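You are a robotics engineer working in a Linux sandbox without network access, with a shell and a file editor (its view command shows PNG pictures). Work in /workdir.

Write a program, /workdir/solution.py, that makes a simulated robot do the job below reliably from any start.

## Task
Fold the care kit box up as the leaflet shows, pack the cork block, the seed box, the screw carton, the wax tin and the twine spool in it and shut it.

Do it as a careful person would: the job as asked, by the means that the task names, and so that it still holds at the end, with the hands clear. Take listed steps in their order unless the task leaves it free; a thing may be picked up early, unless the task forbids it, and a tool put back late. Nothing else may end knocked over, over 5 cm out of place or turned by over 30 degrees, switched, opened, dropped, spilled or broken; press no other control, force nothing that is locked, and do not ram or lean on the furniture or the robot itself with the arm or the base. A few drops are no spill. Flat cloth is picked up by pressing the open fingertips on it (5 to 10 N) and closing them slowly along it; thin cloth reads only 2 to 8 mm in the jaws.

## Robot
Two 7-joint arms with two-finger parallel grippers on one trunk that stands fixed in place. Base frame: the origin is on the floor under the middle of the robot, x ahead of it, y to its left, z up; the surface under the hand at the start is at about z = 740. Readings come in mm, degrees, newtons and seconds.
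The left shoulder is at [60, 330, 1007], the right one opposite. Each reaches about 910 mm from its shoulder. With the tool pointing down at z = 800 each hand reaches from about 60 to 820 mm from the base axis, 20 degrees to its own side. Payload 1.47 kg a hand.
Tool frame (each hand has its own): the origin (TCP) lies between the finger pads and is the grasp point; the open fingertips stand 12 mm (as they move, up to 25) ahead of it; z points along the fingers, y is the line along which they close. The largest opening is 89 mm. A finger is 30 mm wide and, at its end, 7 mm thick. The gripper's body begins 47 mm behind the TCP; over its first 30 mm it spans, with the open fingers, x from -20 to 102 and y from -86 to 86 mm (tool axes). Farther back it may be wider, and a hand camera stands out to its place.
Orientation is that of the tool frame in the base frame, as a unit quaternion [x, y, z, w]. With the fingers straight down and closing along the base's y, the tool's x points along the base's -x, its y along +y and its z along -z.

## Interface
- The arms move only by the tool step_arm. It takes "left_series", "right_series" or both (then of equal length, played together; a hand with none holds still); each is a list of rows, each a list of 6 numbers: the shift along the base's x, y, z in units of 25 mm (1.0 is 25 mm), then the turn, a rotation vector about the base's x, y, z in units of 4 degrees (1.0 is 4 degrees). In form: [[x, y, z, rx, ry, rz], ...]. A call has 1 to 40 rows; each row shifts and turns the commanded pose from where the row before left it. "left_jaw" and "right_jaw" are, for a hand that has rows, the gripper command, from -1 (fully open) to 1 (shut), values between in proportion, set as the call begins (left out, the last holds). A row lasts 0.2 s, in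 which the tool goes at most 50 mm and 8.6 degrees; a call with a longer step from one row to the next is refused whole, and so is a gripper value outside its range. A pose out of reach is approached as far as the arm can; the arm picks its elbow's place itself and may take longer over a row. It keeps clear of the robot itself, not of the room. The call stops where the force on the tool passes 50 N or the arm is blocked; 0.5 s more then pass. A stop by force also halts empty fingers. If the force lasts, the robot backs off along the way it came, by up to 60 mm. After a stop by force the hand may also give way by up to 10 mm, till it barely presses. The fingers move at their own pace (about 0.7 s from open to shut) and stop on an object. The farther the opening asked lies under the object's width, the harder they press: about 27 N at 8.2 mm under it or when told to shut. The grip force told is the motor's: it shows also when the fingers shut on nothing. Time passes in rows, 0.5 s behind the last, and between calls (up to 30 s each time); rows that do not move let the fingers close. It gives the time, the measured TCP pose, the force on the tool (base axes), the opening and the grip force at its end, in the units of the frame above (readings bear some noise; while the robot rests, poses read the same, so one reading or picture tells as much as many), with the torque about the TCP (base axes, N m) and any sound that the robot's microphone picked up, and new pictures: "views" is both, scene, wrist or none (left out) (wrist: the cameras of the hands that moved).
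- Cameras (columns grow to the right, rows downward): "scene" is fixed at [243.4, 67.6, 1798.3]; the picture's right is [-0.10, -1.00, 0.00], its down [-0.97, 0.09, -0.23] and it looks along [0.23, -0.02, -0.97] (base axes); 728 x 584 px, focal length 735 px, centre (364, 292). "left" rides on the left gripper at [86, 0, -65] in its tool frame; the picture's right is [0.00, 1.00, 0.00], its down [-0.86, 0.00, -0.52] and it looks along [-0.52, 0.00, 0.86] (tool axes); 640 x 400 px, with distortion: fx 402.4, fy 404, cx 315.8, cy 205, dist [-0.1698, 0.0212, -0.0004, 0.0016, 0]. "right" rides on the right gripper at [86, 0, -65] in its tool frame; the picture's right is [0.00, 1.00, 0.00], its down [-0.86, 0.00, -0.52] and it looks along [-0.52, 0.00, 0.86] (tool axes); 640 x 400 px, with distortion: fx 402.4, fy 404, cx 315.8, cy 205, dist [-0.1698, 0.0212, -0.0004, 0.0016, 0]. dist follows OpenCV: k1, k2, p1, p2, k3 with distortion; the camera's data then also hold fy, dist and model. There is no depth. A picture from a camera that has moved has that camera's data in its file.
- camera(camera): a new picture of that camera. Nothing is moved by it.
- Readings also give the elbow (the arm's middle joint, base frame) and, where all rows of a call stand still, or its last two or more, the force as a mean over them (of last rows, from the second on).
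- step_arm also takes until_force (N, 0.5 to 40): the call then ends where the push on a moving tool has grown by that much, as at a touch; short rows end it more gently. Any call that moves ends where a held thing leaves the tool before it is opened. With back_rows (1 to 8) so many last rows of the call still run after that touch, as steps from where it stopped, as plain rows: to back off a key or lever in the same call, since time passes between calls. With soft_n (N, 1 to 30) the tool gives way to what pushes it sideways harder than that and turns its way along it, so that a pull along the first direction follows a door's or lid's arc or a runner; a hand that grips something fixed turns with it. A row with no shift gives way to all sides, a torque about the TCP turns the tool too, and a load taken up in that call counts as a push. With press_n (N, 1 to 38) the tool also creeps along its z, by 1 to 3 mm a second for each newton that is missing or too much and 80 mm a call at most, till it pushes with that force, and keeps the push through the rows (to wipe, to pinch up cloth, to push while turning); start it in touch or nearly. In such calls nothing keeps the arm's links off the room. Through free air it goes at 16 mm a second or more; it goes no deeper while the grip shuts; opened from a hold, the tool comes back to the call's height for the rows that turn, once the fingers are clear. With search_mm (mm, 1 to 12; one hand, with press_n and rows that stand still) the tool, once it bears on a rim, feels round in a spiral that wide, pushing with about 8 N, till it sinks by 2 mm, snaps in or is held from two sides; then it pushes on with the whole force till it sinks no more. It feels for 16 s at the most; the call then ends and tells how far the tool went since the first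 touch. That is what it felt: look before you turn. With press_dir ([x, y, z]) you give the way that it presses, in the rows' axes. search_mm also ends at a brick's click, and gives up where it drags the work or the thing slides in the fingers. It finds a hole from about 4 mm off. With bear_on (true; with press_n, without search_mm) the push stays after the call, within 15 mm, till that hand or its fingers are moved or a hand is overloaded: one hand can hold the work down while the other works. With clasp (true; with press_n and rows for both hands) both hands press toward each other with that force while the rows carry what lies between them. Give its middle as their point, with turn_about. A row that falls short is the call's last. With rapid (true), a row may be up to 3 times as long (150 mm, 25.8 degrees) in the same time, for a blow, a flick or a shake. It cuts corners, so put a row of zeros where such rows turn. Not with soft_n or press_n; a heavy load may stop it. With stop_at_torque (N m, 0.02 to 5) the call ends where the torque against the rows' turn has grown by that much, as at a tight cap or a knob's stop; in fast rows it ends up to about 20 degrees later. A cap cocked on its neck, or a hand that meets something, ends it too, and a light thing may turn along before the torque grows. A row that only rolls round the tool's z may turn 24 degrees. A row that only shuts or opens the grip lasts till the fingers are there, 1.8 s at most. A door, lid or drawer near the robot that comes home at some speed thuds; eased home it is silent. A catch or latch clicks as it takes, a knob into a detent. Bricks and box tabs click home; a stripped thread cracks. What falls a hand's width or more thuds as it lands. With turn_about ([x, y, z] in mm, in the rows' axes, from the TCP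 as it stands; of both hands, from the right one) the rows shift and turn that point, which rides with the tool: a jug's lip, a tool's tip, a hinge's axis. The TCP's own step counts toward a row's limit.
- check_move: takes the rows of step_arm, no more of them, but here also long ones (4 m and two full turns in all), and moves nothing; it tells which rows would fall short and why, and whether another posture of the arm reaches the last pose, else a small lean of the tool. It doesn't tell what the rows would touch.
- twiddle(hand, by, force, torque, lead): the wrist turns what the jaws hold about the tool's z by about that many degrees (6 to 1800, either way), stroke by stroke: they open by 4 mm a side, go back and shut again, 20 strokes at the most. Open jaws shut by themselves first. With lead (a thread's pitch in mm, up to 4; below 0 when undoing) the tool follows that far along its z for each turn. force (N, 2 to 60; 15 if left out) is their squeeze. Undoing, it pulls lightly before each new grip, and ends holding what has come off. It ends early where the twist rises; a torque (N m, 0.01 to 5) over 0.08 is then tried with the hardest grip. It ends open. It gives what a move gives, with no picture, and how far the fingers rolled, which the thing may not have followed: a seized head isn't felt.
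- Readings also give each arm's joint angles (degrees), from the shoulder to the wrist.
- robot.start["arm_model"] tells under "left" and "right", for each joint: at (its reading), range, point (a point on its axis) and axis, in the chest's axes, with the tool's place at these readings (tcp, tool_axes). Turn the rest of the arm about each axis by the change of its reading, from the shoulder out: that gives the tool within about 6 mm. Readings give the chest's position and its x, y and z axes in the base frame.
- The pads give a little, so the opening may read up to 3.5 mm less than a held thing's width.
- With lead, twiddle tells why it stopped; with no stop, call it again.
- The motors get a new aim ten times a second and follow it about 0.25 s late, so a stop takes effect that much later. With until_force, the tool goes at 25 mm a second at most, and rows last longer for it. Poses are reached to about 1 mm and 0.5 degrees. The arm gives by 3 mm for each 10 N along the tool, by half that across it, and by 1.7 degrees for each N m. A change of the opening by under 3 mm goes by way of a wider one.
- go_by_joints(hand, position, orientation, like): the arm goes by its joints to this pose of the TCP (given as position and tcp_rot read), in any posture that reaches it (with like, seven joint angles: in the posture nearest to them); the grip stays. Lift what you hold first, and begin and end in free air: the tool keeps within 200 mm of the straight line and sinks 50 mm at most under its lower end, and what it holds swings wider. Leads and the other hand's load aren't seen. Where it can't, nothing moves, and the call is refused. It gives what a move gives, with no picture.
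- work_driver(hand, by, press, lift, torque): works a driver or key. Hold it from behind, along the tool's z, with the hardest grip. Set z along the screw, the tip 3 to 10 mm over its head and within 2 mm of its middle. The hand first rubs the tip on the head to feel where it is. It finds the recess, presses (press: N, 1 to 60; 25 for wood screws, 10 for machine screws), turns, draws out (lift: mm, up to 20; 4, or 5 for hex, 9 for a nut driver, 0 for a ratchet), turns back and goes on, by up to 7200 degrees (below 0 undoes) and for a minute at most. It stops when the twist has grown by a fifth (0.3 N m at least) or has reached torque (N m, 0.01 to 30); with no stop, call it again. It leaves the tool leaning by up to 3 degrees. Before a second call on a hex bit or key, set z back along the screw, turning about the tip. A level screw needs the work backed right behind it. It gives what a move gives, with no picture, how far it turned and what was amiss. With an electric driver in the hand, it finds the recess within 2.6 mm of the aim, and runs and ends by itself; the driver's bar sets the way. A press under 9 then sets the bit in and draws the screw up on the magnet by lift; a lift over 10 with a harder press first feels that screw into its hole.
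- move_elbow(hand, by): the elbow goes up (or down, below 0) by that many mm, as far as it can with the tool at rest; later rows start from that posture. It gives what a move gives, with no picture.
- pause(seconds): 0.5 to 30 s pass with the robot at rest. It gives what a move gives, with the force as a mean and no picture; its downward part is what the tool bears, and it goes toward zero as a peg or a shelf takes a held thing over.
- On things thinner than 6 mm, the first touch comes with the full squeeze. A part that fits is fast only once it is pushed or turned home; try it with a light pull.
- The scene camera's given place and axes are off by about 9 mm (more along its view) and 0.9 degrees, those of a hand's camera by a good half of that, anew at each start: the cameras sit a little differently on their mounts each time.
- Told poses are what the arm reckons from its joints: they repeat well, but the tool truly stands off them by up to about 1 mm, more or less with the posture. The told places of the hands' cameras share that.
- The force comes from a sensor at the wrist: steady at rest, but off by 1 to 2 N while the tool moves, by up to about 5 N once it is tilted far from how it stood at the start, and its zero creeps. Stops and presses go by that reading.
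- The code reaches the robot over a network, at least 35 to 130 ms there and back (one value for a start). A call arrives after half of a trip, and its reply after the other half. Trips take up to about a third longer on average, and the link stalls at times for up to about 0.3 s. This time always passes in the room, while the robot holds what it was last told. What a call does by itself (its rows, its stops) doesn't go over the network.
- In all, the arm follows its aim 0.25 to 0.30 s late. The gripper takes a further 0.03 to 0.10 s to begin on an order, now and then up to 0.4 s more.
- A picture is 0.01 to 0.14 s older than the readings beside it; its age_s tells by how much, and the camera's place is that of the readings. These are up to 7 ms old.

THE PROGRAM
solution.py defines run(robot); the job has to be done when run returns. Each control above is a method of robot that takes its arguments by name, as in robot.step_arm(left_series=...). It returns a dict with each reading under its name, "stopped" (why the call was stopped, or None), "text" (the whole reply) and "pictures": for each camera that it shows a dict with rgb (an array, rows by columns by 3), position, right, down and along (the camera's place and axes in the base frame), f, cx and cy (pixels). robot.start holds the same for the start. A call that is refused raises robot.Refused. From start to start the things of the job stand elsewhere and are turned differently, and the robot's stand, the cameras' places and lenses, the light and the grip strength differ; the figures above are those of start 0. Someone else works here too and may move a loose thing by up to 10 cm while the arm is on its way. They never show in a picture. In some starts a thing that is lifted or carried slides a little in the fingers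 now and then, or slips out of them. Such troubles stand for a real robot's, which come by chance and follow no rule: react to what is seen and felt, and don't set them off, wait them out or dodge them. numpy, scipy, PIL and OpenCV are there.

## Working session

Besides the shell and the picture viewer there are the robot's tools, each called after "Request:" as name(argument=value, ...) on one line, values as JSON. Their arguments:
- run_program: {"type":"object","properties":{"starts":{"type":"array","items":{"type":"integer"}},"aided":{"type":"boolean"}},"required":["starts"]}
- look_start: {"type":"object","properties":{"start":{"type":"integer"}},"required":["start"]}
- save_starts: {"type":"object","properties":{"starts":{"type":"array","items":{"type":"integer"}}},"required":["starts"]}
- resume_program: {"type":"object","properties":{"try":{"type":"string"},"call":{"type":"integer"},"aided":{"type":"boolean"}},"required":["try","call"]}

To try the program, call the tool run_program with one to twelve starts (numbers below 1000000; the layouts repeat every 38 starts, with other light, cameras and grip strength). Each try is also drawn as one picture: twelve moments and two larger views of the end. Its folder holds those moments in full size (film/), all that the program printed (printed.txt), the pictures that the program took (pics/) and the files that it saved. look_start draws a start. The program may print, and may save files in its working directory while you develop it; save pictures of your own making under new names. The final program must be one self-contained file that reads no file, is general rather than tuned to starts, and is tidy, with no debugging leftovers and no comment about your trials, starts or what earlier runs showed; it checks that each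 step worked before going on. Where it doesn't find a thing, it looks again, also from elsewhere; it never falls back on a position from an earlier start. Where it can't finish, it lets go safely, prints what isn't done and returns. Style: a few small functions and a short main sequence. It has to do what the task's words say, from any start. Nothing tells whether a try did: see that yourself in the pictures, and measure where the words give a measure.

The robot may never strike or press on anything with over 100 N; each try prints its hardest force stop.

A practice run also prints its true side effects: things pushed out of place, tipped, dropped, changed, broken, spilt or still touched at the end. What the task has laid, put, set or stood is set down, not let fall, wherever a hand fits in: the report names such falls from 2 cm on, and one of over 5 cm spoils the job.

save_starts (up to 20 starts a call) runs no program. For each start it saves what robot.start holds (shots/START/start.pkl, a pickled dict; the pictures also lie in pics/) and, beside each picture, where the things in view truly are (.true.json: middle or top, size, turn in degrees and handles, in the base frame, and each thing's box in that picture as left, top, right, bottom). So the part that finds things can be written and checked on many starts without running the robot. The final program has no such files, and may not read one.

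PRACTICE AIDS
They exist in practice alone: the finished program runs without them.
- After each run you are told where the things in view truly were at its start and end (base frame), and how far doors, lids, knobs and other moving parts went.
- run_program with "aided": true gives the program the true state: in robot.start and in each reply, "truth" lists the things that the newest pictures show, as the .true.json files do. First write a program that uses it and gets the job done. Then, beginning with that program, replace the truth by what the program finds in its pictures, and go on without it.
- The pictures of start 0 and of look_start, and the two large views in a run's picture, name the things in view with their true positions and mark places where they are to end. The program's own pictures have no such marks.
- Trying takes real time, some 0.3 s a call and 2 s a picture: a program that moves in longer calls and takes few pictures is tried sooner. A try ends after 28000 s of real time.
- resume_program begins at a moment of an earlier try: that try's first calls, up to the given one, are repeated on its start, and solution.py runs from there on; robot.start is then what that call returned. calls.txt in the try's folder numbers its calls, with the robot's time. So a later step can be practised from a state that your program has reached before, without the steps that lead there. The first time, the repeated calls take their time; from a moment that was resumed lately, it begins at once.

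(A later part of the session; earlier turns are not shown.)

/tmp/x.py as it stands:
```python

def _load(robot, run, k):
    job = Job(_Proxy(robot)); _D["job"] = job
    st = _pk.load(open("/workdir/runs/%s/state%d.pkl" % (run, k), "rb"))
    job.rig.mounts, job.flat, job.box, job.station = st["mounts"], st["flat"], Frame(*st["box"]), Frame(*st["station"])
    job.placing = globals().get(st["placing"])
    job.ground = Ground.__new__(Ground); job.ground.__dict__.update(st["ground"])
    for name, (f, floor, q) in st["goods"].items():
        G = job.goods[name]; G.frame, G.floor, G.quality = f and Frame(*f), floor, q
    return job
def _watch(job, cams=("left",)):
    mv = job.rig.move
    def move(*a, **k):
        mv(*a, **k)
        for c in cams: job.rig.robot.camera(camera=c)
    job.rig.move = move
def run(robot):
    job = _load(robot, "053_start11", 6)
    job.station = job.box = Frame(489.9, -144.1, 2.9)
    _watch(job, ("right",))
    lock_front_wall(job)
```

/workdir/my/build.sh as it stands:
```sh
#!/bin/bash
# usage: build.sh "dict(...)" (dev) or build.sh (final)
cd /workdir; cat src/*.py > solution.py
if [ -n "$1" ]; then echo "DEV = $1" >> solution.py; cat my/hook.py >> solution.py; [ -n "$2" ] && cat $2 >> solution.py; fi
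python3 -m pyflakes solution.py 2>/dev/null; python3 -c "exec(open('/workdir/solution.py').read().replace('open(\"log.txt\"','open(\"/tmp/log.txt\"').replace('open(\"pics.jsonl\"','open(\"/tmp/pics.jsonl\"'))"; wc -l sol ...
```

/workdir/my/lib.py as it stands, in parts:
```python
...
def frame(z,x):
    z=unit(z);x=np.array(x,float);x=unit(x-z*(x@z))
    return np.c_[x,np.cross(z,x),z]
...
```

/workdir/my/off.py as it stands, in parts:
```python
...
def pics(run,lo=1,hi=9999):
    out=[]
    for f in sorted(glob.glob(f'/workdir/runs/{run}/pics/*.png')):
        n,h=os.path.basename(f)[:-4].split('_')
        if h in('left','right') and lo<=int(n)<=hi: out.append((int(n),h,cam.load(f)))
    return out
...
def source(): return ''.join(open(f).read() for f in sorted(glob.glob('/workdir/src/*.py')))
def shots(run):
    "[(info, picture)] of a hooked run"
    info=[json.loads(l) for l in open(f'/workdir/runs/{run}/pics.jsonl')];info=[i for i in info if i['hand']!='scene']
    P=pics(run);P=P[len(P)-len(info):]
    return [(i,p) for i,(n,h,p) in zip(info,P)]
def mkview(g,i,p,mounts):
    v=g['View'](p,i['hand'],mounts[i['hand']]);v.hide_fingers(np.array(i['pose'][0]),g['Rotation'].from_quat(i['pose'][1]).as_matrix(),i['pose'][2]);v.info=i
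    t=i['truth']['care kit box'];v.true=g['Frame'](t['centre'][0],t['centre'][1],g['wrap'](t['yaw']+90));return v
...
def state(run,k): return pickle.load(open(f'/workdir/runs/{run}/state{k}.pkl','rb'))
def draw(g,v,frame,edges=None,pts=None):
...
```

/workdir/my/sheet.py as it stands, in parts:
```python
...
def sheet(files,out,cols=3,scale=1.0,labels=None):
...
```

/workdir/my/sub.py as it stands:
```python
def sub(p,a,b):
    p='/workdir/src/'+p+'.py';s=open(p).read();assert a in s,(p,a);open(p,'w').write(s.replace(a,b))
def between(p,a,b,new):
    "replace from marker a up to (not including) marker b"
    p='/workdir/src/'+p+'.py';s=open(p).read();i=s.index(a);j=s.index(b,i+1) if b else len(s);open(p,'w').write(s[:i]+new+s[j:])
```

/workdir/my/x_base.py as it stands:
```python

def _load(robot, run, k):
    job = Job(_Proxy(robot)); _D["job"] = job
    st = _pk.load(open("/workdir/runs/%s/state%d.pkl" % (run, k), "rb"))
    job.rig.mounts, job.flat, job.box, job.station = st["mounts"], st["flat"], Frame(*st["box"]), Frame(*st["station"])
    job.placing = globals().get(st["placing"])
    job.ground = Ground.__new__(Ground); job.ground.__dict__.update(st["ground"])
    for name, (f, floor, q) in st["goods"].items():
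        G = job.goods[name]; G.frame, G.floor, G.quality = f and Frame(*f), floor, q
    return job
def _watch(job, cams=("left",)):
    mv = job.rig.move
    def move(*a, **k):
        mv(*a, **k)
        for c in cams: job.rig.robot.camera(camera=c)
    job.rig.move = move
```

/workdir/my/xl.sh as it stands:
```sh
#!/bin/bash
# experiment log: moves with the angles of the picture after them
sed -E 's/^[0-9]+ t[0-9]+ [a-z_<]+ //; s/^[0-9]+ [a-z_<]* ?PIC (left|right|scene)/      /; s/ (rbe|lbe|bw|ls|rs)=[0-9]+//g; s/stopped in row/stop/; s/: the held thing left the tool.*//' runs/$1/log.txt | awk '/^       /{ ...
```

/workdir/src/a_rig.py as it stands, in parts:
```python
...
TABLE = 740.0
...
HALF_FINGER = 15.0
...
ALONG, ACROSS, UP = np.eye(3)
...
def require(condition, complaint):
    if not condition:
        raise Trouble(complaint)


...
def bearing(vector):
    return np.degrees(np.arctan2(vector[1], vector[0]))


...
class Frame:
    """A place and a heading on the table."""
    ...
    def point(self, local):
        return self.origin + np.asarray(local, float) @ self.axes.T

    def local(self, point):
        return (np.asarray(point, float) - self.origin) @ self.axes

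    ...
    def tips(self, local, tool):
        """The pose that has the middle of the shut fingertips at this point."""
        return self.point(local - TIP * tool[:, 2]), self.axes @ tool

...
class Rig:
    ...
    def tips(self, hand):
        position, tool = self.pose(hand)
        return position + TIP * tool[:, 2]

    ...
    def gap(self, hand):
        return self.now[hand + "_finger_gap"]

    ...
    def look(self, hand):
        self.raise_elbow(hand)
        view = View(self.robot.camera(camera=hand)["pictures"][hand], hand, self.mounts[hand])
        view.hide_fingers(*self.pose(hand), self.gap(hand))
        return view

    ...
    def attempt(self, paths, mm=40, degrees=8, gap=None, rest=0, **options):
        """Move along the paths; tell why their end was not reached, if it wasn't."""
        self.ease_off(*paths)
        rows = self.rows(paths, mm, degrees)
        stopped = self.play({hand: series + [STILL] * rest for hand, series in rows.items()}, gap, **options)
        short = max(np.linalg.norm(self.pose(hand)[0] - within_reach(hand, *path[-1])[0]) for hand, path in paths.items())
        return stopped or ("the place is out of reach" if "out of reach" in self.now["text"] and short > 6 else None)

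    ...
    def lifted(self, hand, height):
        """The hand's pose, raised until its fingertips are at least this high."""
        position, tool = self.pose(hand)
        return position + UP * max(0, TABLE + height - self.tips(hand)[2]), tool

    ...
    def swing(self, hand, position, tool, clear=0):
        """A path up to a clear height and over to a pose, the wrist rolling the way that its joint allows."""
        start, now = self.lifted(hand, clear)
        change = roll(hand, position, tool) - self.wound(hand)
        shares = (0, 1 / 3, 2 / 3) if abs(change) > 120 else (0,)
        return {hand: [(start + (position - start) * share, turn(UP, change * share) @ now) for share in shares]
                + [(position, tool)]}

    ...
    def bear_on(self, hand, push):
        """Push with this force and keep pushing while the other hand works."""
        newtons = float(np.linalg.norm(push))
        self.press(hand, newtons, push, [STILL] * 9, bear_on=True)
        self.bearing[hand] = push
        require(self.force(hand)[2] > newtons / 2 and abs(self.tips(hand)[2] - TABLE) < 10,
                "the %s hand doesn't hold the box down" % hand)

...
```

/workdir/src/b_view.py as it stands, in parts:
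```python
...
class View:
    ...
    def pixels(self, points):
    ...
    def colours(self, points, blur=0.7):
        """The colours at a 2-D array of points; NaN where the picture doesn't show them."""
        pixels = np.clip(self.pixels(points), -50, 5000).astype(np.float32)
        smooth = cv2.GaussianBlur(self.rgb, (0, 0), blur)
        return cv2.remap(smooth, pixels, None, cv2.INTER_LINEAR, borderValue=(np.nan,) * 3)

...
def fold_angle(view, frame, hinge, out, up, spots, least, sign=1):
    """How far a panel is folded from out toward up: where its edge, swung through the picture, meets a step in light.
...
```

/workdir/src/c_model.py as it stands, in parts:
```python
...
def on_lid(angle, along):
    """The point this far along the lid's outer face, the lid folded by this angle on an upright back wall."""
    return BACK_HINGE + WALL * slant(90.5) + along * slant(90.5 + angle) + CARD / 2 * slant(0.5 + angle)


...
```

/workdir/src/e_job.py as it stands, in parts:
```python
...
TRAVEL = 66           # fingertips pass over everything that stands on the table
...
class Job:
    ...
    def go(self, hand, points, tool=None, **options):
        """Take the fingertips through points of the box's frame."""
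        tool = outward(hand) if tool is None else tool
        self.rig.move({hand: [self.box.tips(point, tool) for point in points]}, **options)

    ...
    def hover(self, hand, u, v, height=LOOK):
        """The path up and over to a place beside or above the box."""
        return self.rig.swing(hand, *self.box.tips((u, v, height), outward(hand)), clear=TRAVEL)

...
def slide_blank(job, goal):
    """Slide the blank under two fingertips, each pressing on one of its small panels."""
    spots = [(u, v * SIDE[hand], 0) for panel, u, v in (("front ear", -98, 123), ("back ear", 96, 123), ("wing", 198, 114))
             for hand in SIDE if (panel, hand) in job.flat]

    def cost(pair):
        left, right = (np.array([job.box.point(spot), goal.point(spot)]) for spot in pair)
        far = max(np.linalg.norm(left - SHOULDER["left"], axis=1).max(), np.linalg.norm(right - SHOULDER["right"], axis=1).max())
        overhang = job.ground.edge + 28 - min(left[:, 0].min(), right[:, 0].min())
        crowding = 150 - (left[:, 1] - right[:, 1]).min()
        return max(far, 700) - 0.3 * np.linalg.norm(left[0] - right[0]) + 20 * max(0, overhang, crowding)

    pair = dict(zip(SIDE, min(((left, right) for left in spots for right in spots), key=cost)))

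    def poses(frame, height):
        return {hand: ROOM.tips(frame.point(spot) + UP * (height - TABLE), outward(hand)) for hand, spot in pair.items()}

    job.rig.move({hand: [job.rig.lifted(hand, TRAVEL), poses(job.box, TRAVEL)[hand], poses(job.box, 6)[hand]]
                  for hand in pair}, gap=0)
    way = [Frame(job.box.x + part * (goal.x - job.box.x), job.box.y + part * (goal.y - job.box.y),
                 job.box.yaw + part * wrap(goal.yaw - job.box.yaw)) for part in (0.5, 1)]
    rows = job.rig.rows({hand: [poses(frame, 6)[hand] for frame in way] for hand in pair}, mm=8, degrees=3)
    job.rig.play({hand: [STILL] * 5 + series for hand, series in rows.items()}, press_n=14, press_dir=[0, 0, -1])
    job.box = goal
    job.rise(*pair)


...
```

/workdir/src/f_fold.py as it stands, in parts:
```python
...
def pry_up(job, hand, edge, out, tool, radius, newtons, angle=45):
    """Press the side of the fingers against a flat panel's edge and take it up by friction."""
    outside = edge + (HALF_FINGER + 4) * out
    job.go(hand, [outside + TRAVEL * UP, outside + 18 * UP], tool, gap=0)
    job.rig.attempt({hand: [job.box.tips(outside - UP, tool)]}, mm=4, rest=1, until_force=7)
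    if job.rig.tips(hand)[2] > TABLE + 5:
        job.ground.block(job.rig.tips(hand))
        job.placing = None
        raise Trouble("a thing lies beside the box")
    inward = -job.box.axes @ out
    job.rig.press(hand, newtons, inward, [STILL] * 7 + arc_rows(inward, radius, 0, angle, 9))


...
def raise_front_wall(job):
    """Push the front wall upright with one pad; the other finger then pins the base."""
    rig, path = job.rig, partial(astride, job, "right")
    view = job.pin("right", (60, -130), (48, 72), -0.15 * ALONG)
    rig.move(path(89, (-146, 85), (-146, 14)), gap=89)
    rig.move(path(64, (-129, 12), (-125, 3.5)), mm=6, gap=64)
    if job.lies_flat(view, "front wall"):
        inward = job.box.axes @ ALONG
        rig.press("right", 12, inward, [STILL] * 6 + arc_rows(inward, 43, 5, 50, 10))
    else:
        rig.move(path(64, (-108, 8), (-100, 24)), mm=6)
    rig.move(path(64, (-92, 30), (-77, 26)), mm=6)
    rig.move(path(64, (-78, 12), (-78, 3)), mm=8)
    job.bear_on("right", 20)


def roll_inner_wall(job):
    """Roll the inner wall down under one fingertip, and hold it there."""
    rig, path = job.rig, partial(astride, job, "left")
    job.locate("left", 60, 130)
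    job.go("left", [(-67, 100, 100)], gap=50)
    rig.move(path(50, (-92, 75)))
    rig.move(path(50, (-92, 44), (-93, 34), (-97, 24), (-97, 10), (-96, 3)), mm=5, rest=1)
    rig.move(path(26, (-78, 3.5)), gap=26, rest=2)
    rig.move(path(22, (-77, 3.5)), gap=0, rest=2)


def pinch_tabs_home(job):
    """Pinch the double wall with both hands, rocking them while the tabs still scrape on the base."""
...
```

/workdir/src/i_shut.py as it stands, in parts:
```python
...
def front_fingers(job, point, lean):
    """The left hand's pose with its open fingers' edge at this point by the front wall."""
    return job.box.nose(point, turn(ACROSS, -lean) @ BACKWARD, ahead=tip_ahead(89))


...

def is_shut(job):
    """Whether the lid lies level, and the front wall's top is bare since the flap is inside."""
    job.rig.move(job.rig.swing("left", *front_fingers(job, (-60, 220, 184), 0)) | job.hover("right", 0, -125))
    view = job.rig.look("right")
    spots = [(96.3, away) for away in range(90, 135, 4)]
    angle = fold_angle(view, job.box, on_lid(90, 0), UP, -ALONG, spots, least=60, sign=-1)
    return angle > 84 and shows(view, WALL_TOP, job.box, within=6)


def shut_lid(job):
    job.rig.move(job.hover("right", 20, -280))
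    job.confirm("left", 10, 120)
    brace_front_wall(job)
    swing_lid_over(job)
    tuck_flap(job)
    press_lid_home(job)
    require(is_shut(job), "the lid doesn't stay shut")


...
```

View /tmp/s.png

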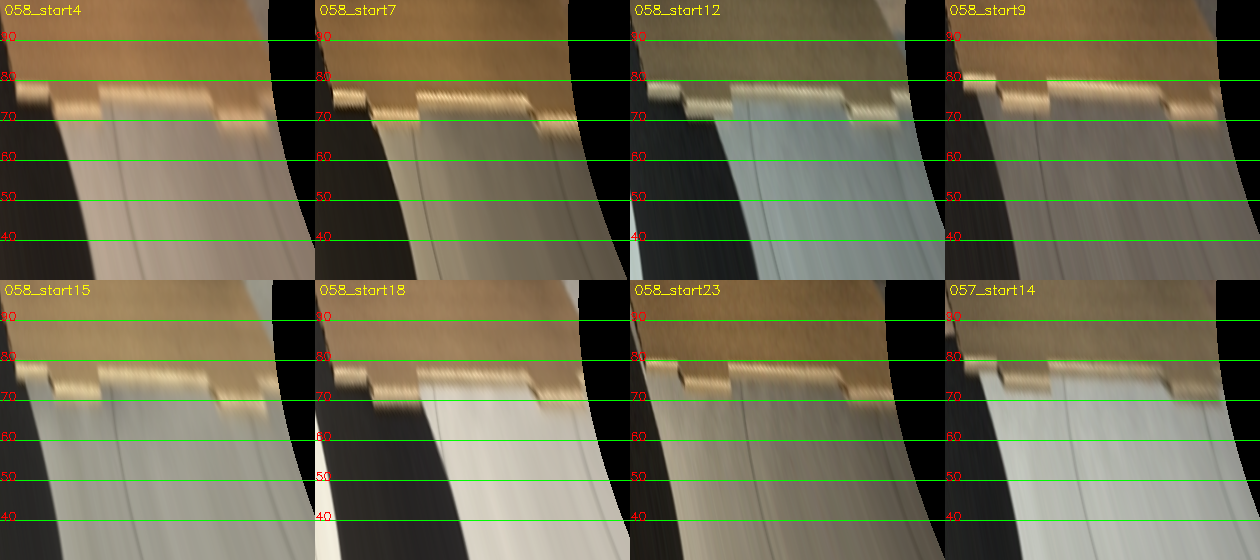

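```bash
cd /workdir && cat > my/x_prop.py <<'E'
def _resumed(robot, k, cases):
    run, call = min(cases, key=lambda c: abs(c[2] - robot.start["t"]))[:2]
    job = _load(robot, run, k)
    job.box = Frame(*[i for i in map(_js.loads, open("/workdir/runs/%s/pics.jsonl" % run)) if i["n"] <= call][-1]["box"])
    return job
def run(robot):
    job = _resumed(robot, 7, [("058_start7", 135, 254), ("058_start4", 125, 231)])
    rig, path = job.rig, partial(astride, job, "right")
    rig.bearing["left"] = np.array([-5., 9, -33])
    _watch(job, ("scene",))
    rig.robot.camera(camera="scene")
    for u, w in ((-92, 30), (-84, 28), (-77, 26), (-77.3, 20), (-77.6, 15), (-78, 10), (-78, 3)):
        rig.move(path(64, (u, w)), mm=6)
E
cat my/x_base.py my/x_prop.py > /tmp/x.py; my/build.sh "dict()" /tmp/x.py
```

```text
1519 solution.py
```

Request:
resume_program(try="058_start7", call=135, aided=true)

```text
start 7: the program ran to its end; ended at 264 s after 15 calls; force stops 0; side effects: kit is still touched; kit front is still touched; kit inner is still touched; picture: runs/059_start7/film.png
truly, at the start (base frame, mm): care kit box middle [592.0, -252.0, 741.0], turned -107.0 degrees; cork block middle [515.0, 141.0, 763.0], turned 167.0 degrees; care kit box inside top [594.0, -253.0, 743.0], turned -107.0 degrees; seed box middle [537.0, 42.0, 762.0], turned 168.0 degrees; screw carton middle [445.0, 69.0, 765.0], turned 159.0 degrees; wax tin middle [585.0, 215.0, 763.0], turned 164.0 degrees; twine spool middle [493.0, 241.0, 767.0], turned 164.0 degrees; care kit leaflet middle [793.0, 147.0, 873.0], turned -96.0 degrees; goods board middle [515.0, 143.0, 746.0], turned 164.0 degrees; care kit box inner wall middle [454.0, -210.0, 741.0], turned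 to 0.0 degrees (shut 90.0, open 0.0); care kit box wall top middle [477.0, -217.0, 741.0], turned to -0.0 degrees (shut 90.0, open 0.0); care kit box front wall middle [501.0, -224.0, 741.0], turned to -0.0 degrees (shut 90.0, open 0.0); care kit box left front ear middle [535.0, -106.0, 741.0], turned to -0.0 degrees (shut 90.0, open 0.0); care kit box left side middle [628.0, -134.0, 741.0], turned to 0.0 degrees (shut 90.0, open 0.0); care kit box right front ear middle [463.0, -341.0, 741.0], turned to -0.0 degrees (shut 90.0, open 0.0); care kit box left back ear middle [719.0, -162.0, 741.0], turned to 0.0 degrees (shut 90.0, open 0.0)
truly, at the end (base frame, mm): care kit box middle [473.0, -207.0, 741.0], turned -89.0 degrees; cork block middle [515.0, 141.0, 763.0], turned 167.0 degrees; seed box middle [537.0, 42.0, 762.0], turned 168.0 degrees; screw carton middle [445.0, 69.0, 765.0], turned 159.0 degrees; wax tin middle [585.0, 215.0, 763.0], turned 164.0 degrees; twine spool middle [493.0, 241.0, 767.0], turned 164.0 degrees; care kit box left back ear middle [545.0, -124.0, 767.0], turned to 83.7 degrees (shut 90.0, open 0.0); care kit box right front ear middle [404.0, -287.0, 767.0], turned to 89.7 degrees (shut 90.0, open 0.0); care kit box left side middle [471.0, -102.0, 763.0], turned to 80.0 degrees (shut 90.0, open 0.0); care kit box front wall middle [395.0, -209.0, 763.0], turned to 80.3 degrees (shut 90.0, open 0.0); care kit box inner wall middle [416.0, -209.0, 798.0], turned to 3.2 degrees (shut 90.0, open 0.0); care kit box wall top middle [395.0, -209.0, 786.0], turned to 66.4 degrees (shut 90.0, open 0.0); care kit box right side middle [476.0, -312.0, 763.0], turned to 80.6 degrees (shut 90.0, open 0.0); care kit box back wall middle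 [569.0, -205.0, 741.0], turned to 0.4 degrees (shut 90.0, open 0.0); care kit box left front ear middle [401.0, -131.0, 767.0], turned to 90.7 degrees (shut 90.0, open 0.0); care kit box right back ear middle [549.0, -287.0, 766.0], turned to 83.3 degrees (shut 90.0, open 0.0)
truly, parts that move: care kit box inner wall turns from 90 (shut) to 0 (open) degrees: 0 at the start, 0 to 9.8 on the way, 3.2 at the end; care kit box wall top turns from 90 (shut) to 0 (open) degrees: -0 at the start, -0 to 129.1 on the way, 66.4 at the end; care kit box front wall turns from 90 (shut) to 0 (open) degrees: -0 at the start, -0 to 82.7 on the way, 80.3 at the end; care kit box left front ear turns from 90 (shut) to 0 (open) degrees: -0 at the start, -22.9 to 145.3 on the way, 90.7 at the end; care kit box left side turns from 90 (shut) to 0 (open) degrees: 0 at the start, -0.2 to 144.2 on the way, 80 at the end; care kit box right front ear turns from 90 (shut) to 0 (open) degrees: -0 at the start, -22.8 to 150.5 on the way, 89.7 at the end; care kit box left back ear turns from 90 (shut) to 0 (open) degrees: 0 at the start, -22.8 to 150.7 on the way, 83.7 at the end; care kit box right side turns from 90 (shut) to 0 (open) degrees: 0 at the start, 0 to 144.2 on the way, 80.6 at the end
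```

```bash
cd /workdir; cat runs/059_start7/log.txt | cut -c1-200
```

```text
1  PIC scene box 472.0 -207.0 1.0 lbe=84 rfe=84 ls=80 iw=3 wt=70 fw=48 rs=80 lfe=81
2 t256  R [-61.8 -55.8  28.1] F[-13.7  -9.5  13.3] g68.0
3  PIC scene box 473.0 -207.0 1.0 lbe=84 rfe=84 ls=80 iw=3 wt=69 fw=56 rs=80 lfe=81
4 t257  R [-47.5 -50.4  20. ] F[-3.9 -1.2  1.7] g64.8
5  PIC scene box 473.0 -207.0 1.0 lbe=84 rfe=88 iw=3 ls=79 wt=66 fw=79 rs=80 lfe=89
6 t258  R [-44.9 -53.3  20.8] F[-3.7  0.6 -0.6] g64.4
7  PIC scene box 473.0 -207.0 1.0 lbe=84 rfe=92 iw=3 ls=79 wt=64 fw=82 rs=80 lfe=93
8 t260  R [-44.2 -53.9  16. ] F[-3.3 -0.3  1.8] g64.8
9  PIC scene box 473.0 -207.0 1.0 lbe=84 rfe=92 ls=79 iw=3 wt=62 fw=83 rs=80 lfe=93
10 t261  R [-45.2 -54.    9.5] F[-2.8 -0.8  1.7] g64.8
11  PIC scene box 473.0 -207.0 1.0 lbe=84 rfe=90 ls=79 iw=3 fw=81 wt=62 rs=80 lfe=91
12 t262  R [-46.  -54.4   4.9] F[-2.9 -0.7  2. ] g64.8
13  PIC scene box 473.0 -207.0 1.0 lbe=84 rfe=88 ls=79 fw=80 iw=3 wt=62 rs=80 lfe=90
14 t264  R [-45.1 -53.7  -0.4] F[-4.1 -0.3  8.4] g66.8
15  PIC scene box 473.0 -207.0 1.0 lbe=84 rfe=90 ls=80 fw=80 iw=3 wt=66 rs=81 lfe=91
```

```bash
cd /workdir
python3 - <<'E'
s=open('/workdir/my/x_prop.py').read()
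i=s.index('    for u, w in')
s=s[:i]+'''    rig.move(path(64, (-96, 34), (-91, 35)), mm=6)
    rig.move(path(64, (-85, 30), (-81, 14), (-78.5, 3), tilt=12), mm=6, degrees=4)
    rig.move(path(64, (-78, 3)), degrees=4)
    job.bear_on("right", 20)
    rig.robot.camera(camera="scene")
    roll_inner_wall(job)
    pinch_tabs_home(job)
'''
open('/workdir/my/x_prop.py','w').write(s)
E
cat my/x_base.py my/x_prop.py > /tmp/x.py; my/build.sh "dict()" /tmp/x.py
```

```text
1524 solution.py
```

Request:
resume_program(try="058_start7", call=135, aided=true)

```text
start 7: the program ran to its end; ended at 289 s after 34 calls; force stops 0; side effects: none; picture: runs/060_start7/film.png
truly, at the start (base frame, mm): care kit box middle [592.0, -252.0, 741.0], turned -107.0 degrees; cork block middle [515.0, 141.0, 763.0], turned 167.0 degrees; care kit box inside top [594.0, -253.0, 743.0], turned -107.0 degrees; seed box middle [537.0, 42.0, 762.0], turned 168.0 degrees; screw carton middle [445.0, 69.0, 765.0], turned 159.0 degrees; wax tin middle [585.0, 215.0, 763.0], turned 164.0 degrees; twine spool middle [493.0, 241.0, 767.0], turned 164.0 degrees; care kit leaflet middle [793.0, 147.0, 873.0], turned -96.0 degrees; goods board middle [515.0, 143.0, 746.0], turned 164.0 degrees; care kit box inner wall middle [454.0, -210.0, 741.0], turned to 0.0 degrees (shut 90.0, open 0.0); care kit box wall top middle [477.0, -217.0, 741.0], turned to -0.0 degrees (shut 90.0, open 0.0); care kit box front wall middle [501.0, -224.0, 741.0], turned to -0.0 degrees (shut 90.0, open 0.0); care kit box left front ear middle [535.0, -106.0, 741.0], turned to -0.0 degrees (shut 90.0, open 0.0); care kit box left side middle [628.0, -134.0, 741.0], turned to 0.0 degrees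 (shut 90.0, open 0.0); care kit box right front ear middle [463.0, -341.0, 741.0], turned to -0.0 degrees (shut 90.0, open 0.0); care kit box left back ear middle [719.0, -162.0, 741.0], turned to 0.0 degrees (shut 90.0, open 0.0)
truly, at the end (base frame, mm): care kit box middle [472.0, -209.0, 742.0], turned -88.0 degrees; care kit box inside top [474.0, -209.0, 743.0], turned -88.0 degrees; screw carton middle [445.0, 69.0, 765.0], turned 159.0 degrees; care kit box left front ear middle [399.0, -136.0, 764.0], turned to 89.5 degrees (shut 90.0, open 0.0); care kit box wall top middle [401.0, -211.0, 785.0], turned to 81.2 degrees (shut 90.0, open 0.0); care kit box right front ear middle [404.0, -286.0, 764.0], turned to 89.5 degrees (shut 90.0, open 0.0); care kit box inner wall middle [405.0, -211.0, 764.0], turned to 97.7 degrees (shut 90.0, open 0.0); care kit box front wall middle [398.0, -211.0, 763.0], turned to 89.4 degrees (shut 90.0, open 0.0); care kit box left side middle [469.0, -107.0, 763.0], turned to 88.6 degrees (shut 90.0, open 0.0); care kit box right side middle [475.0, -311.0, 763.0], turned to 88.6 degrees (shut 90.0, open 0.0); care kit box left back ear middle [543.0, -129.0, 763.0], turned to 83.4 degrees (shut 90.0, open 0.0); care kit box right back ear middle [548.0, -284.0, 763.0], turned to 83.0 degrees (shut 90.0, open 0.0); care kit box back wall middle [568.0, -206.0, 741.0], turned to -0.0 degrees (shut 90.0, open 0.0); care kit box left lid wing middle [658.0, -90.0, 742.0], turned to 0.1 degrees (shut 90.0, open 0.0); care kit box lid middle [658.0, -203.0, 742.0], turned to 0.0 degrees (shut 90.0, open 0.0); care kit box right lid wing middle [665.0, -316.0, 742.0], turned to 0.0 degrees (shut 90.0, open 0.0)
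truly, parts that move: care kit box inner wall turns from 90 (shut) to 0 (open) degrees: 0 at the start, 0 to 108.8 on the way, 97.7 at the end; care kit box wall top turns from 90 (shut) to 0 (open) degrees: -0 at the start, -0 to 98.2 on the way, 81.2 at the end; care kit box front wall turns from 90 (shut) to 0 (open) degrees: -0 at the start, -0 to 90 on the way, 89.4 at the end; care kit box left front ear turns from 90 (shut) to 0 (open) degrees: -0 at the start, -0 to 98 on the way, 89.5 at the end; care kit box left side turns from 90 (shut) to 0 (open) degrees: 0 at the start, 0 to 91.3 on the way, 88.6 at the end; care kit box right front ear turns from 90 (shut) to 0 (open) degrees: -0 at the start, -0 to 96.8 on the way, 89.5 at the end; care kit box left back ear turns from 90 (shut) to 0 (open) degrees: 0 at the start, 0 to 83.7 on the way, 83.4 at the end; care kit box right side turns from 90 (shut) to 0 (open) degrees: 80.3 at the start, 79.8 to 91.2 on the way, 88.6 at the end
```

```bash
cd /workdir; my/xl.sh 060_start7
```

```text
  box 472.0 -207.0 1.0 rfe=84 iw=3 wt=70 fw=48 lfe=81
2 t256  R [-58.2 -55.2  32.1] F[-8.2 -7.   7.5] g66.0  box 472.0 -207.0 1.0 rfe=84 iw=3 wt=68 fw=64 lfe=83
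4 t258  R [-44.3 -51.3   4.1] F[-4.3 -0.6  2.5] g64.4  box 473.0 -207.0 1.0 rfe=85 fw=70 iw=3 wt=68 lfe=84
6 t260  R [-44.8 -52.6  -2.1] F[-3.5  2.   1.8] g64.4  box 473.0 -207.0 1.0 rfe=93 fw=82 iw=3 wt=67 lfe=94
R [-41.6 -52.5  -5.1] F[-2.7 -0.2 23.6] g68.4  box 473.0 -207.0 1.0 rfe=96 fw=84 iw=4 wt=69 lfe=97
L [38.9 72.7  3.1] F[0.8 0.6 1.5] g0.0
L [ 60.5 129.3 144.3] F[ 0.   0.1 -0.1] g0.0  box 473.0 -207.0 1.0 rfe=97 fw=84 iw=4 wt=69 lfe=98  box 473.0 -207.0 1.0 rfe=97 fw=84 iw=4 wt=69 lfe=98
   recognise True err [-1.2 -0.8  0.5] agree 0.86 was off [-3.3  0.2 -0.5]
L [-66.9 100.7  99.8] F[ 0.3  0.7 -0.1] g49.6  box 473.0 -207.0 1.0 rfe=97 fw=84 iw=4 wt=69 lfe=98
L [-67.8  76.5  72.9] F[-0.1  0.2  0.1] g49.6  box 473.0 -207.0 1.0 rfe=97 fw=84 iw=4 wt=69 lfe=98
L [-68.7  77.6   1.2] F[2.7 0.  2.5] g50.4  box 472.0 -207.0 1.0 lfe=90 rfe=90 iw=52 fw=88 wt=98
L [-63.8  77.7   3.1] F[3.9 0.7 2.1] g30.0  box 471.0 -206.0 3.0 lfe=90 rfe=90 iw=55 fw=88 wt=98
L [-65.4  77.9   3.7] F[3.8 1.1 1. ] g26.0  box 471.0 -206.0 3.0 lfe=90 rfe=90 iw=62 fw=88 wt=96
R [-47.2 -51.9   0.2] F[-1.1  0.3  0.1] g63.2 !! stop 3 (right hand)
R [-65.4 -53.7   4.2] F[-2.4  0.8  2.9] g25.2  box 469.0 -208.0 2.0 lfe=90 rfe=90 iw=69 fw=88 wt=91
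L [-69.7  77.4   4. ] F[ 1.  -1.1 -0.3] g9.2 R [-69.4 -54.2   3.6] F[-1.2  1.1  0.4] g9.2 !! stop 4 (left hand)
L [-69.1  77.2   3.9] F[ 0.7 -0.4  0. ] g9.2 R [-68.7 -54.4   3.9] F[-1.1  0.4  0.5] g9.2  box 474.0 -209.0 2.0 lfe=90 rfe=90 iw=108 fw=90 wt=72
L [-70.4  77.4   3.9] F[1.  1.5 0.4] g9.2 R [-69.9 -54.2   3.9] F[-0.7 -1.2 -0.2] g9.2  box 473.0 -209.0 2.0 lfe=90 rfe=90 iw=108 fw=90 wt=72
L [-70.5  77.3   4. ] F[-0.1  0.3  0. ] g35.2 R [-69.9 -54.3   3.9] F[-0.1 -0.6 -0.1] g35.2 !! heard: click, click
L [-70.6  76.9  65.6] F[-0.1  0.  -0.8] g35.2 R [-70.4 -53.9  66.1] F[-0.2  0.   0.5] g35.2  box 472.0 -209.0 2.0 lfe=90 wt=81 rfe=90 iw=98 fw=89
```

```bash
cd /workdir && awk '/^181 /,/^235 /' runs/058_start7/log.txt | sed -E 's/; the commanded pose.*//; s/ (rbe|lbe|bw)=[0-9]+//g; s/<lock_front_wall//' | cut -c1-190; for r in runs/057_* runs/058_*; do echo "$r $(grep -E '^[0-9]+ t[0-9]+ roll_inner_wall' $r/log.txt | sed -n '3,5p' | grep -oE ' g[0-9.]+' | tr '\n' ' ')"; done
```

```text
181 t332 roll_inner_wall L [-70.5  76.5   2.6] F[-2.5  1.2  6.7] g36.4
182 t334 roll_inner_wall L [-68.8  76.6   3. ] F[-1.5 -0.1  1.2] g34.0 R [-42.9 -54.3  -4.3] F[-3.4 -0.9 21.8] g66.8 !! stopped in row 3 (right hand): the held thing left the tool
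183 t335 roll_inner_wall L [-67.8  76.6   3.2] F[-0.7 -0.7 -0.3] g34.0 R [-42.9 -54.3  -4.3] F[-3.2 -0.7 22. ] g66.8 !! stopped in row 3 (right hand): the held thing left the tool
184 t336 roll_inner_wall L [-67.6  76.8   3.2] F[-0.6 -0.9 -0.7] g34.0 R [-42.9 -54.3  -4.3] F[-3.3 -1.1 22. ] g66.8 !! stopped in row 3 (right hand): the held thing left the tool
185 t338 roll_inner_wall L [-67.4  76.9   3.2] F[-0.6 -0.5 -0.8] g34.0 R [-42.9 -54.3  -4.3] F[-3.5 -1.2 22.1] g66.8 !! stopped in row 3 (right hand): the held thing left the tool
TROUBLE Trouble('stopped in row 3 (right hand): the held thing left the tool
186 t339 let_go<let_go L [-67.5  76.9   3.2] F[-0.  -0.3 -0.3] g34.0 R [-42.9 -54.3  -4.3] F[-3.2 -1.2 22. ] g66.8 !! stopped in row 1 (left hand): the force on the tool changed by as much a
187 t341 grip<let_go<let_go L [-66.3  75.8   8.6] F[-1.4  1.2  3.7] g50.4 R [-42.9 -54.3  -4.3] F[-3.1 -1.3 21.4] g66.8 !! stopped in row 1 (right hand): the held thing left the tool
188 t343 let_go<let_go L [-66.8  76.4 142.8] F[ 0.3  0.1 -0.1] g46.4
189 t345 ease_off<let_go<let_go R [-41.2 -54.7   3. ] F[-0.8 -0.7  0.5] g64.4 !! stopped in row 3 (right hand): the held thing left the tool
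190 t347 let_go<let_go R [-43.3 -54.6 146. ] F[-0.2  0.2 -0.4] g64.0
191 t349 pin<raise_front_wall L [47.8 71.1 66.2] F[-0.2 -0.2  0.5] g0.0 R [  60.1 -130.   145.9] F[ 0.6 -0.6  0.5] g0.0
192 t350 locate<confirm<pin R [  59.8 -129.9  145.7] F[ 0.3 -0.4  0.1] g0.0
193 look<locate<confirm PIC right box 515.0 -205.0 3.0 ls=83 lfe=82 iw=5 fw=51 wt=68 rs=83
   recognise True err [-0.8 -0.3  0.9] agree 1.00 was off [-25.8  -0.5  -0.6]
TROUBLE Trouble('the box has been moved') confirm<pin<raise_front_wall
194 t352 let_go<let_go R [  31.3 -131.4  146.7] F[ 0.3 -0.2  0.2] g0.0
195 t354 let_go<let_go L [ 25.6  71.3 146.5] F[-0.3 -0.3 -0.1] g0.0
196 t356 slide_blank<place_blank L [197.3 113.3   7.7] F[-0.1 -0.5 -0.2] g0.0 R [ 196.9 -113.4    4. ] F[-0.2 -0.4  0.2] g0.0 !! stopped in row 8 (left hand): the force on the tool passed it
TROUBLE Trouble('stopped in row 8 (left hand): the force on the tool passed its limit at 50 N (the readings are from after the stop)
197 t359 let_go<let_go R [ 197.5 -113.1  146.6] F[-0.1 -0.1  0.2] g0.0
198 t361 let_go<let_go L [197.3 112.4 146.2] F[-0.1 -0.3  0.2] g0.0
runs/057_start10  g50.4  g28.0  g26.5 
runs/057_start13  g50.4  g29.5  g24.8 
runs/057_start14  g50.8  g30.0  g22.8 
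runs/057_start19  g50.8  g29.6  g23.6 
runs/057_start23  g50.4  g30.0  g24.0 
runs/057_start24  g51.3  g28.6  g22.1 
runs/057_start6  g50.7  g26.7  g23.1 
runs/057_start9 
runs/058_start12  g51.5  g27.1  g20.8 
runs/058_start13 
runs/058_start15  g50.8  g29.3  g25.2 
runs/058_start18  g50.8  g29.2  g25.2 
runs/058_start23  g50.8  g30.0  g24.4 
runs/058_start4  g50.5  g29.3  g24.4 
runs/058_start7  g52.0  g42.8  g42.8 
runs/058_start9  g50.9  g29.5  g24.5 
```

```bash
cd /workdir && cp -r src my/src_058 && python3 - <<'E'
import sys; sys.path.insert(0,'my')
from sub import *
sub('f_fold','''    outside = edge + (HALF_FINGER + 4) * out
    job.go(hand, [outside + TRAVEL * UP, outside + 18 * UP], tool, gap=0)
    job.rig.attempt({hand: [job.box.tips(outside - UP, tool)]}, mm=4, rest=1, until_force=7)
''','''    outside = edge + (HALF_FINGER + 4) * out
    sag = 6 if job.box.point(edge)[0] < job.ground.edge - 25 else 0
    job.go(hand, [outside + TRAVEL * UP, outside + 18 * UP], tool, gap=0)
    job.rig.attempt({hand: [job.box.tips(outside - (1 + sag) * UP, tool)]}, mm=4, rest=1, until_force=7)
''')
sub('f_fold','''    """Push the front wall upright with one pad; the other finger then pins the base."""''',
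'''    """Push the front wall up with one pad, catching the inner wall under the palm; the other finger then pins the base."""''')
sub('f_fold','''    rig.move(path(64, (-92, 30), (-77, 26)), mm=6)
    rig.move(path(64, (-78, 12), (-78, 3)), mm=8)
    job.bear_on("right", 20)
''','''    rig.move(path(64, (-96, 34), (-91, 35)), mm=6)
    rig.move(path(64, (-85, 30), (-81, 14), (-78.5, 3), tilt=12), mm=6, degrees=4)
    rig.move(path(64, (-78, 3)), degrees=4)
    job.bear_on("right", 20)
    require(rig.tips("right")[2] < TABLE + 2, "the inner wall keeps the right hand off the base")
''')
sub('f_fold','''    rig.move(path(22, (-77, 3.5)), gap=0, rest=2)
''','''    rig.move(path(22, (-77, 3.5)), gap=0, rest=2)
    require(rig.gap("left") < 33, "the inner wall doesn't roll in")
''')
sub('e_job','''    job.rig.move({hand: [job.rig.lifted(hand, TRAVEL), poses(job.box, TRAVEL)[hand], poses(job.box, 6)[hand]]
                  for hand in pair}, gap=0)
''','''    job.rig.move({hand: [job.rig.lifted(hand, TRAVEL), poses(job.box, TRAVEL)[hand], poses(job.box, 18)[hand]]
                  for hand in pair}, gap=0)
    job.rig.move({hand: [pose] for hand, pose in poses(job.box, 6).items()}, mm=5)
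''')
between('i_shut','def is_shut','def shut_lid','''def lid_angle(job):
    """How far the lid is folded; it can lie level only with its wings and its flap inside."""
    job.rig.move(job.rig.swing("left", *front_fingers(job, (-60, 220, 184), 0)) | job.hover("right", 0, -125))
    spots = [(96.3, away) for away in range(90, 135, 4)]
    return fold_angle(job.rig.look("right"), job.box, on_lid(90, 0), UP, -ALONG, spots, least=60, sign=-1)


''')
sub('i_shut','require(is_shut(job), ','require(lid_angle(job) > 84, ')
E
ls runs/058_start9/pics | tail -30 | tr '\n' ' '; grep -n "put" runs/058_start9/pics.jsonl | cut -c1-100
```

```text
315_left.json 315_left.png 319_right.json 319_right.png 324_left.json 324_left.png 336_left.json 336_left.png 341_right.json 341_right.png 346_left.json 346_left.png 359_left.json 359_left.png 363_right.json 363_right.png 367_left.json 367_left.png 380_left.json 380_left.png 384_right.json 384_right.png 388_left.json 388_left.png 401_left.json 401_left.png 405_left.json 405_left.png 422_right.json 422_right.png 52:{"n": 272, "where": "look<put<pack", "hand": "left", "truth": {"care kit box": {"name": "care kit
55:{"n": 292, "where": "look<put<pack", "hand": "left", "truth": {"care kit box": {"name": "care kit
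58:{"n": 313, "where": "look<put<pack", "hand": "left", "truth": {"care kit box": {"name": "care kit
61:{"n": 333, "where": "look<put<pack", "hand": "left", "truth": {"care kit box": {"name": "care kit
64:{"n": 353, "where": "look<put<pack", "hand": "left", "truth": {"care kit box": {"name": "care kit
```

```bash
cd /workdir && cat > /tmp/t18.py <<'E'
import sys; sys.path.insert(0,'/workdir/my')
from off import *; from sheet import sheet
import cv2
g={}; exec(source(),g)
ims=[];names=[]
class J: pass
for run in sys.argv[1:]:
    st=state(run,12); job=J(); job.ground=g['Ground'].__new__(g['Ground']); job.ground.__dict__.update(st['ground'])
    k=0
    for i,p in shots(run):
        if 'put' in i['where']:
            v=mkview(g,i,p,st['mounts']); job.box=g['Frame'](*i['box']); out=[]
            im=draw(g,v,job.box)
            for d in g['GOODS'][:k+1]:
                G=g['Good'](*d); g['spot'](job,v,G); t=i['truth'][G.name]
                if G.frame:
                    e=np.array([G.frame.x-t['centre'][0],G.frame.y-t['centre'][1]]); out.append('%s q%.2f e%s'%(G.name[:4],G.quality,e))
                    cv2.polylines(im,[v.pixels(G.frame.point(G.rim+(G.floor+G.height)*g['UP'])).astype(np.int32)],True,(255,0,255))
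                else: out.append(G.name[:4]+' none')
            t=i['truth'][g['GOODS'][k][0]]
            print(run,k,v.true.local(t['centre']),t.get('tilt'),' | '.join(out)); k+=1
            if k in(3,5): ims.append(im); names.append(run)
sheet(ims,'/tmp/s.png',3,.66,names)
E
python3 /tmp/t18.py 058_start9 058_start4 058_start12 058_start15 058_start18 058_start23
```

```text
058_start9 0 [-22. -57.  14.] 0 cork none
058_start9 1 [-19.   2.  13.] 0 cork q0.65 e[ 1.5 -1.5] | seed q0.99 e[ 1. -1.]
058_start9 2 [-25.  57.  16.] 0 cork q0.86 e[ 0. -1.] | seed q0.99 e[ 0.5 -1. ] | scre q0.96 e[ 1. -1.]
058_start9 3 [ 39. -13.  14.] 0 cork q0.81 e[10.  0.] | seed q0.87 e[8.5 0. ] | scre q0.84 e[5.  0.5] | wax  q1.01 e[0. 0.]
058_start9 4 [42. 54. 18.] 0 cork q0.82 e[ 7. -1.] | seed q0.85 e[ 9.  -0.5] | scre q0.77 e[12.5 -1. ] | wax  q1.01 e[0. 0.] | twin q0.72 e[ 0.5 -0.5]
058_start4 0 [-22. -58.  14.] 0 cork q0.83 e[1.  2.5]
058_start4 1 [-24.   2.  13.] 0 cork q0.89 e[-0.5  1. ] | seed q0.97 e[1.5 2.5]
058_start4 2 [-24.  58.  16.] 0 cork q0.87 e[-1.  1.] | seed q0.96 e[1.5 1.5] | scre q0.97 e[1. 2.]
058_start4 3 [ 39. -12.  14.] 0 cork q0.90 e[3.  1.5] | seed q0.87 e[6.5 2.5] | scre q0.95 e[0. 3.] | wax  q1.01 e[-0.5  2.5]
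058_start4 4 [42. 56. 18.] 0 cork q0.91 e[-1.  1.] | seed q0.87 e[6.5 2. ] | scre q0.89 e[4.5 2.5] | wax  q1.01 e[-0.5  2.5] | twin none
058_start12 0 [-24. -55.  14.] 0 cork q0.82 e[1. 1.]
058_start12 1 [-22.   1.  13.] 0 cork q0.88 e[ 1.  -0.5] | seed q0.99 e[1.5 0.5]
058_start12 2 [-23.  58.  16.] 0 cork q0.88 e[ 0.5 -0.5] | seed q0.99 e[1. 0.] | scre q0.98 e[2.5 1. ]
058_start12 3 [ 38. -11.  14.] 0 cork q0.61 e[27.5 -2.5] | seed q0.62 e[27.  0.] | scre q0.67 e[11.5 10. ] | wax  q0.99 e[ 2.5 -0.5]
058_start12 4 [42. 53. 18.] 0 cork q0.75 e[12.  -0.5] | seed q0.72 e[17.   0.5] | scre q0.69 e[17.5  2. ] | wax  q1.01 e[0.5 1. ] | twin none
058_start15 0 [-23. -58.  14.] 0 cork q0.93 e[ 0.  -1.5]
058_start15 1 [-20.   1.  13.] 0 cork q0.95 e[ 0.5 -2. ] | seed q0.99 e[-0.5 -0.5]
058_start15 2 [-23.  57.  16.] 0 cork q0.90 e[ 0.5 -3. ] | seed q0.99 e[ 0.  -1.5] | scre q0.97 e[ 1. -1.]
058_start15 3 [ 39. -12.  14.] 0 cork q0.78 e[13.  -1.5] | seed q0.83 e[10.5  0. ] | scre q0.83 e[3.5 0.5] | wax  q1.01 e[0. 0.]
058_start15 4 [40. 56. 18.] 0 cork q0.84 e[ 7. -4.] | seed q0.82 e[10.5 -2. ] | scre q0.79 e[11. -1.] | wax  q1.00 e[ 1.5 -1.5] | twin none
058_start18 0 [-21. -57.  14.] 0 cork q0.96 e[-0.5 -1. ]
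058_start18 1 [-20.   1.  13.] 0 cork q0.97 e[ 1.5 -2. ] | seed q0.99 e[ 0. -1.]
058_start18 2 [-26.  57.  16.] 0 cork q0.95 e[ 1.5 -2.5] | seed q0.99 e[ 0.5 -1.5] | scre q0.98 e[ 1.  -1.5]
058_start18 3 [ 40. -13.  14.] 0 cork q0.80 e[14.5 -2.5] | seed q0.80 e[13. -1.] | scre q0.79 e[ 6.5 -1. ] | wax  q1.01 e[-0.5 -0.5]
058_start18 4 [42. 54. 18.] 0 cork q0.90 e[ 2.5 -3. ] | seed q0.86 e[ 8. -2.] | scre q0.79 e[10. -2.] | wax  q1.01 e[-0.5 -1. ] | twin none
058_start23 0 [-22. -56.  14.] 0 cork none
058_start23 1 [-19.   3.  13.] 0 cork q0.85 e[ 4.5 -1. ] | seed q0.96 e[ 0.5 -0.5]
058_start23 2 [-23.  59.  16.] 0 cork q0.85 e[ 0. -2.] | seed q0.98 e[ 1. -1.] | scre q0.95 e[ 1.5 -0.5]
058_start23 3 [ 41. -13.  14.] 0 cork q0.71 e[18.  -1.5] | seed q0.70 e[15.5 -0.5] | scre q0.78 e[9. 1.] | wax  q1.00 e[ 0.  -0.5]
058_start23 4 [40. 55. 18.] 0 cork q0.74 e[11.5 -2.5] | seed q0.71 e[15. -1.] | scre q0.69 e[16.5 -1. ] | wax  q1.00 e[-0.5  0. ] | twin q0.79 e[0.5 0. ]
```

View /tmp/s.png

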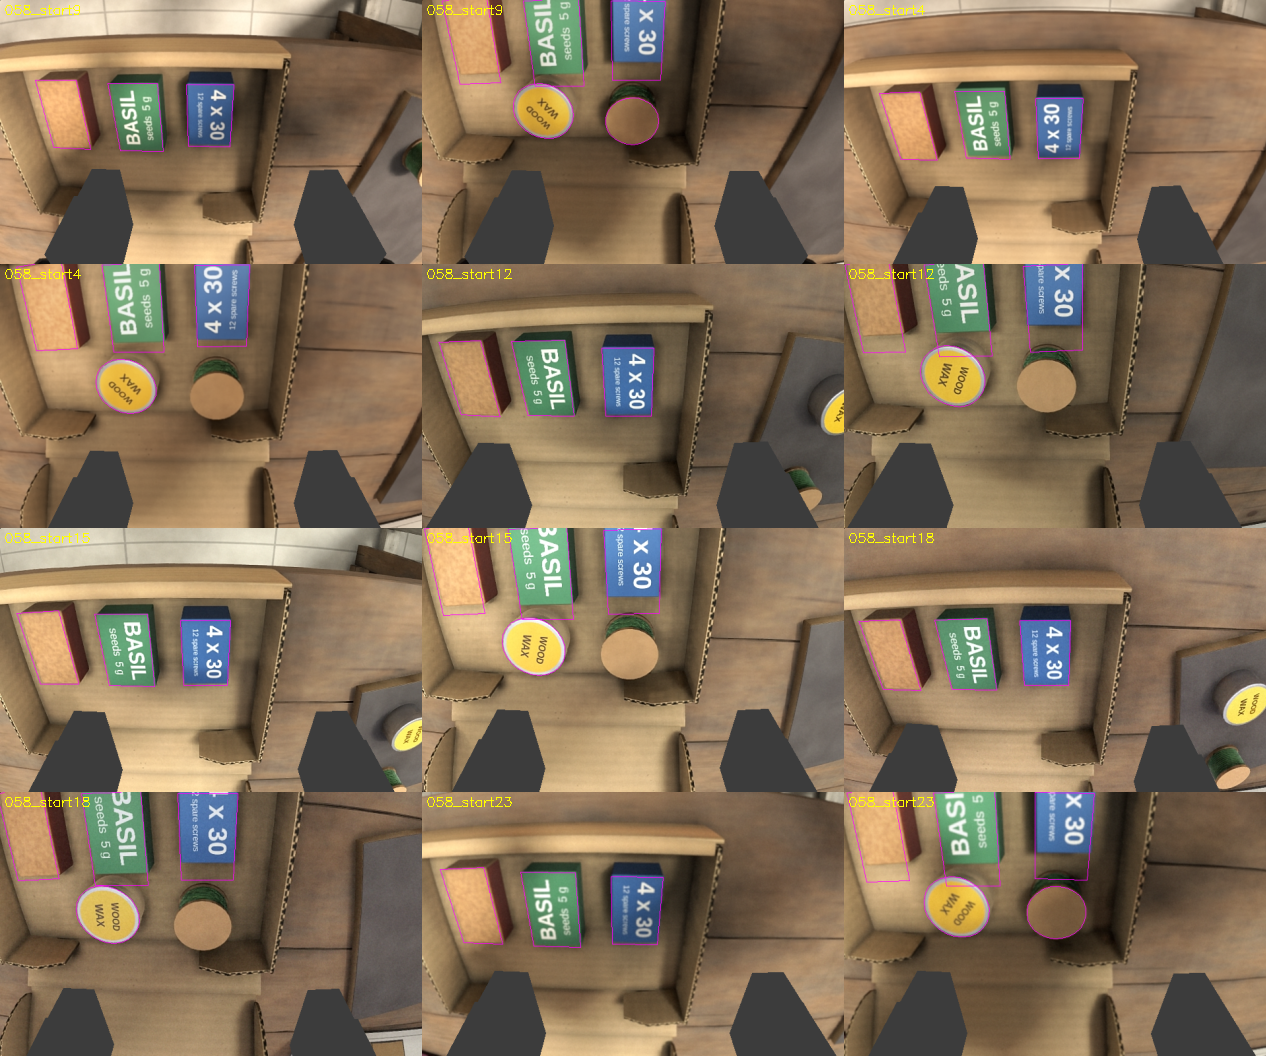

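```bash
cd /workdir && cat > /tmp/t19.py <<'E'
import sys; sys.path.insert(0,'/workdir/my')
from off import *; from sheet import sheet
import cv2
np.set_printoptions(precision=3)
g={}; exec(source(),g)
ims=[];names=[]
for run in sys.argv[1:]:
    st=state(run,12); wood=st['ground']['wood']['left']
    L=[(i,p) for i,p in shots(run) if 'put' in i['where']]
    i,p=L[4]; v=mkview(g,i,p,st['mounts']); B=g['Frame'](*i['box'])
    T=g['tint'](cv2.GaussianBlur(v.rgb,(0,0),1))-wood
    def at(c,r,h): 
        P=np.array([[[c[0]+a,c[1]+b,740+h] for a in np.linspace(-r,r,7)] for b in np.linspace(-r,r,7)]); t=(g['tint'](v.colours(P,1))-wood).reshape(-1,3); return np.nanmedian(t,0), np.nanstd(t,0)[:2]
    print(run,'spool',*at(i['truth']['twine spool']['centre'],9,32.7),'cork',*at(np.add(i['truth']['cork block']['centre'],[15,0,0]),9,24.7),'card',*at(B.point((45,-65,0)),12,2.7),*at(B.point((30,90,0)),3,2.7)[:1])
    for c,(lo,hi) in enumerate(((-0.2,0.6),(-0.05,0.15))):
        ims.append(cv2.applyColorMap(np.clip(np.nan_to_num((T[...,c]-lo)/(hi-lo)*255),0,255).astype(np.uint8),cv2.COLORMAP_JET)); names.append(run)
sheet(ims,'/tmp/s.png',4,.5,names)
E
python3 /tmp/t19.py 058_start9 058_start4 058_start12 058_start15 058_start18 058_start23
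```

```text
058_start9 spool [ 0.197  0.02  -0.389] [0.014 0.005] cork [0.194 0.04  0.148] [0.019 0.005] card [0.044 0.042 0.058] [0.016 0.004] [ 0.062  0.034 -1.184]
058_start4 spool [ 0.177  0.037 -0.006] [0.01  0.003] cork [0.16  0.043 0.312] [0.022 0.004] card [0.036 0.043 0.188] [0.014 0.004] [ 0.044  0.033 -0.378]
058_start12 spool [0.172 0.039 0.163] [0.009 0.004] cork [0.228 0.035 0.2  ] [0.014 0.005] card [0.056 0.049 0.152] [0.012 0.004] [ 0.048  0.041 -0.252]
058_start15 spool [0.169 0.029 0.095] [0.008 0.003] cork [0.187 0.036 0.289] [0.026 0.006] card [0.058 0.037 0.199] [0.015 0.004] [ 0.054  0.036 -0.355]
058_start18 spool [0.174 0.032 0.069] [0.008 0.006] cork [0.224 0.036 0.17 ] [0.018 0.006] card [0.065 0.048 0.045] [0.012 0.005] [ 0.059  0.035 -0.453]
058_start23 spool [ 0.178  0.021 -0.367] [0.012 0.005] cork [0.183 0.037 0.297] [0.024 0.005] card [0.041 0.04  0.174] [0.014 0.006] [ 0.112  0.024 -1.088]
```

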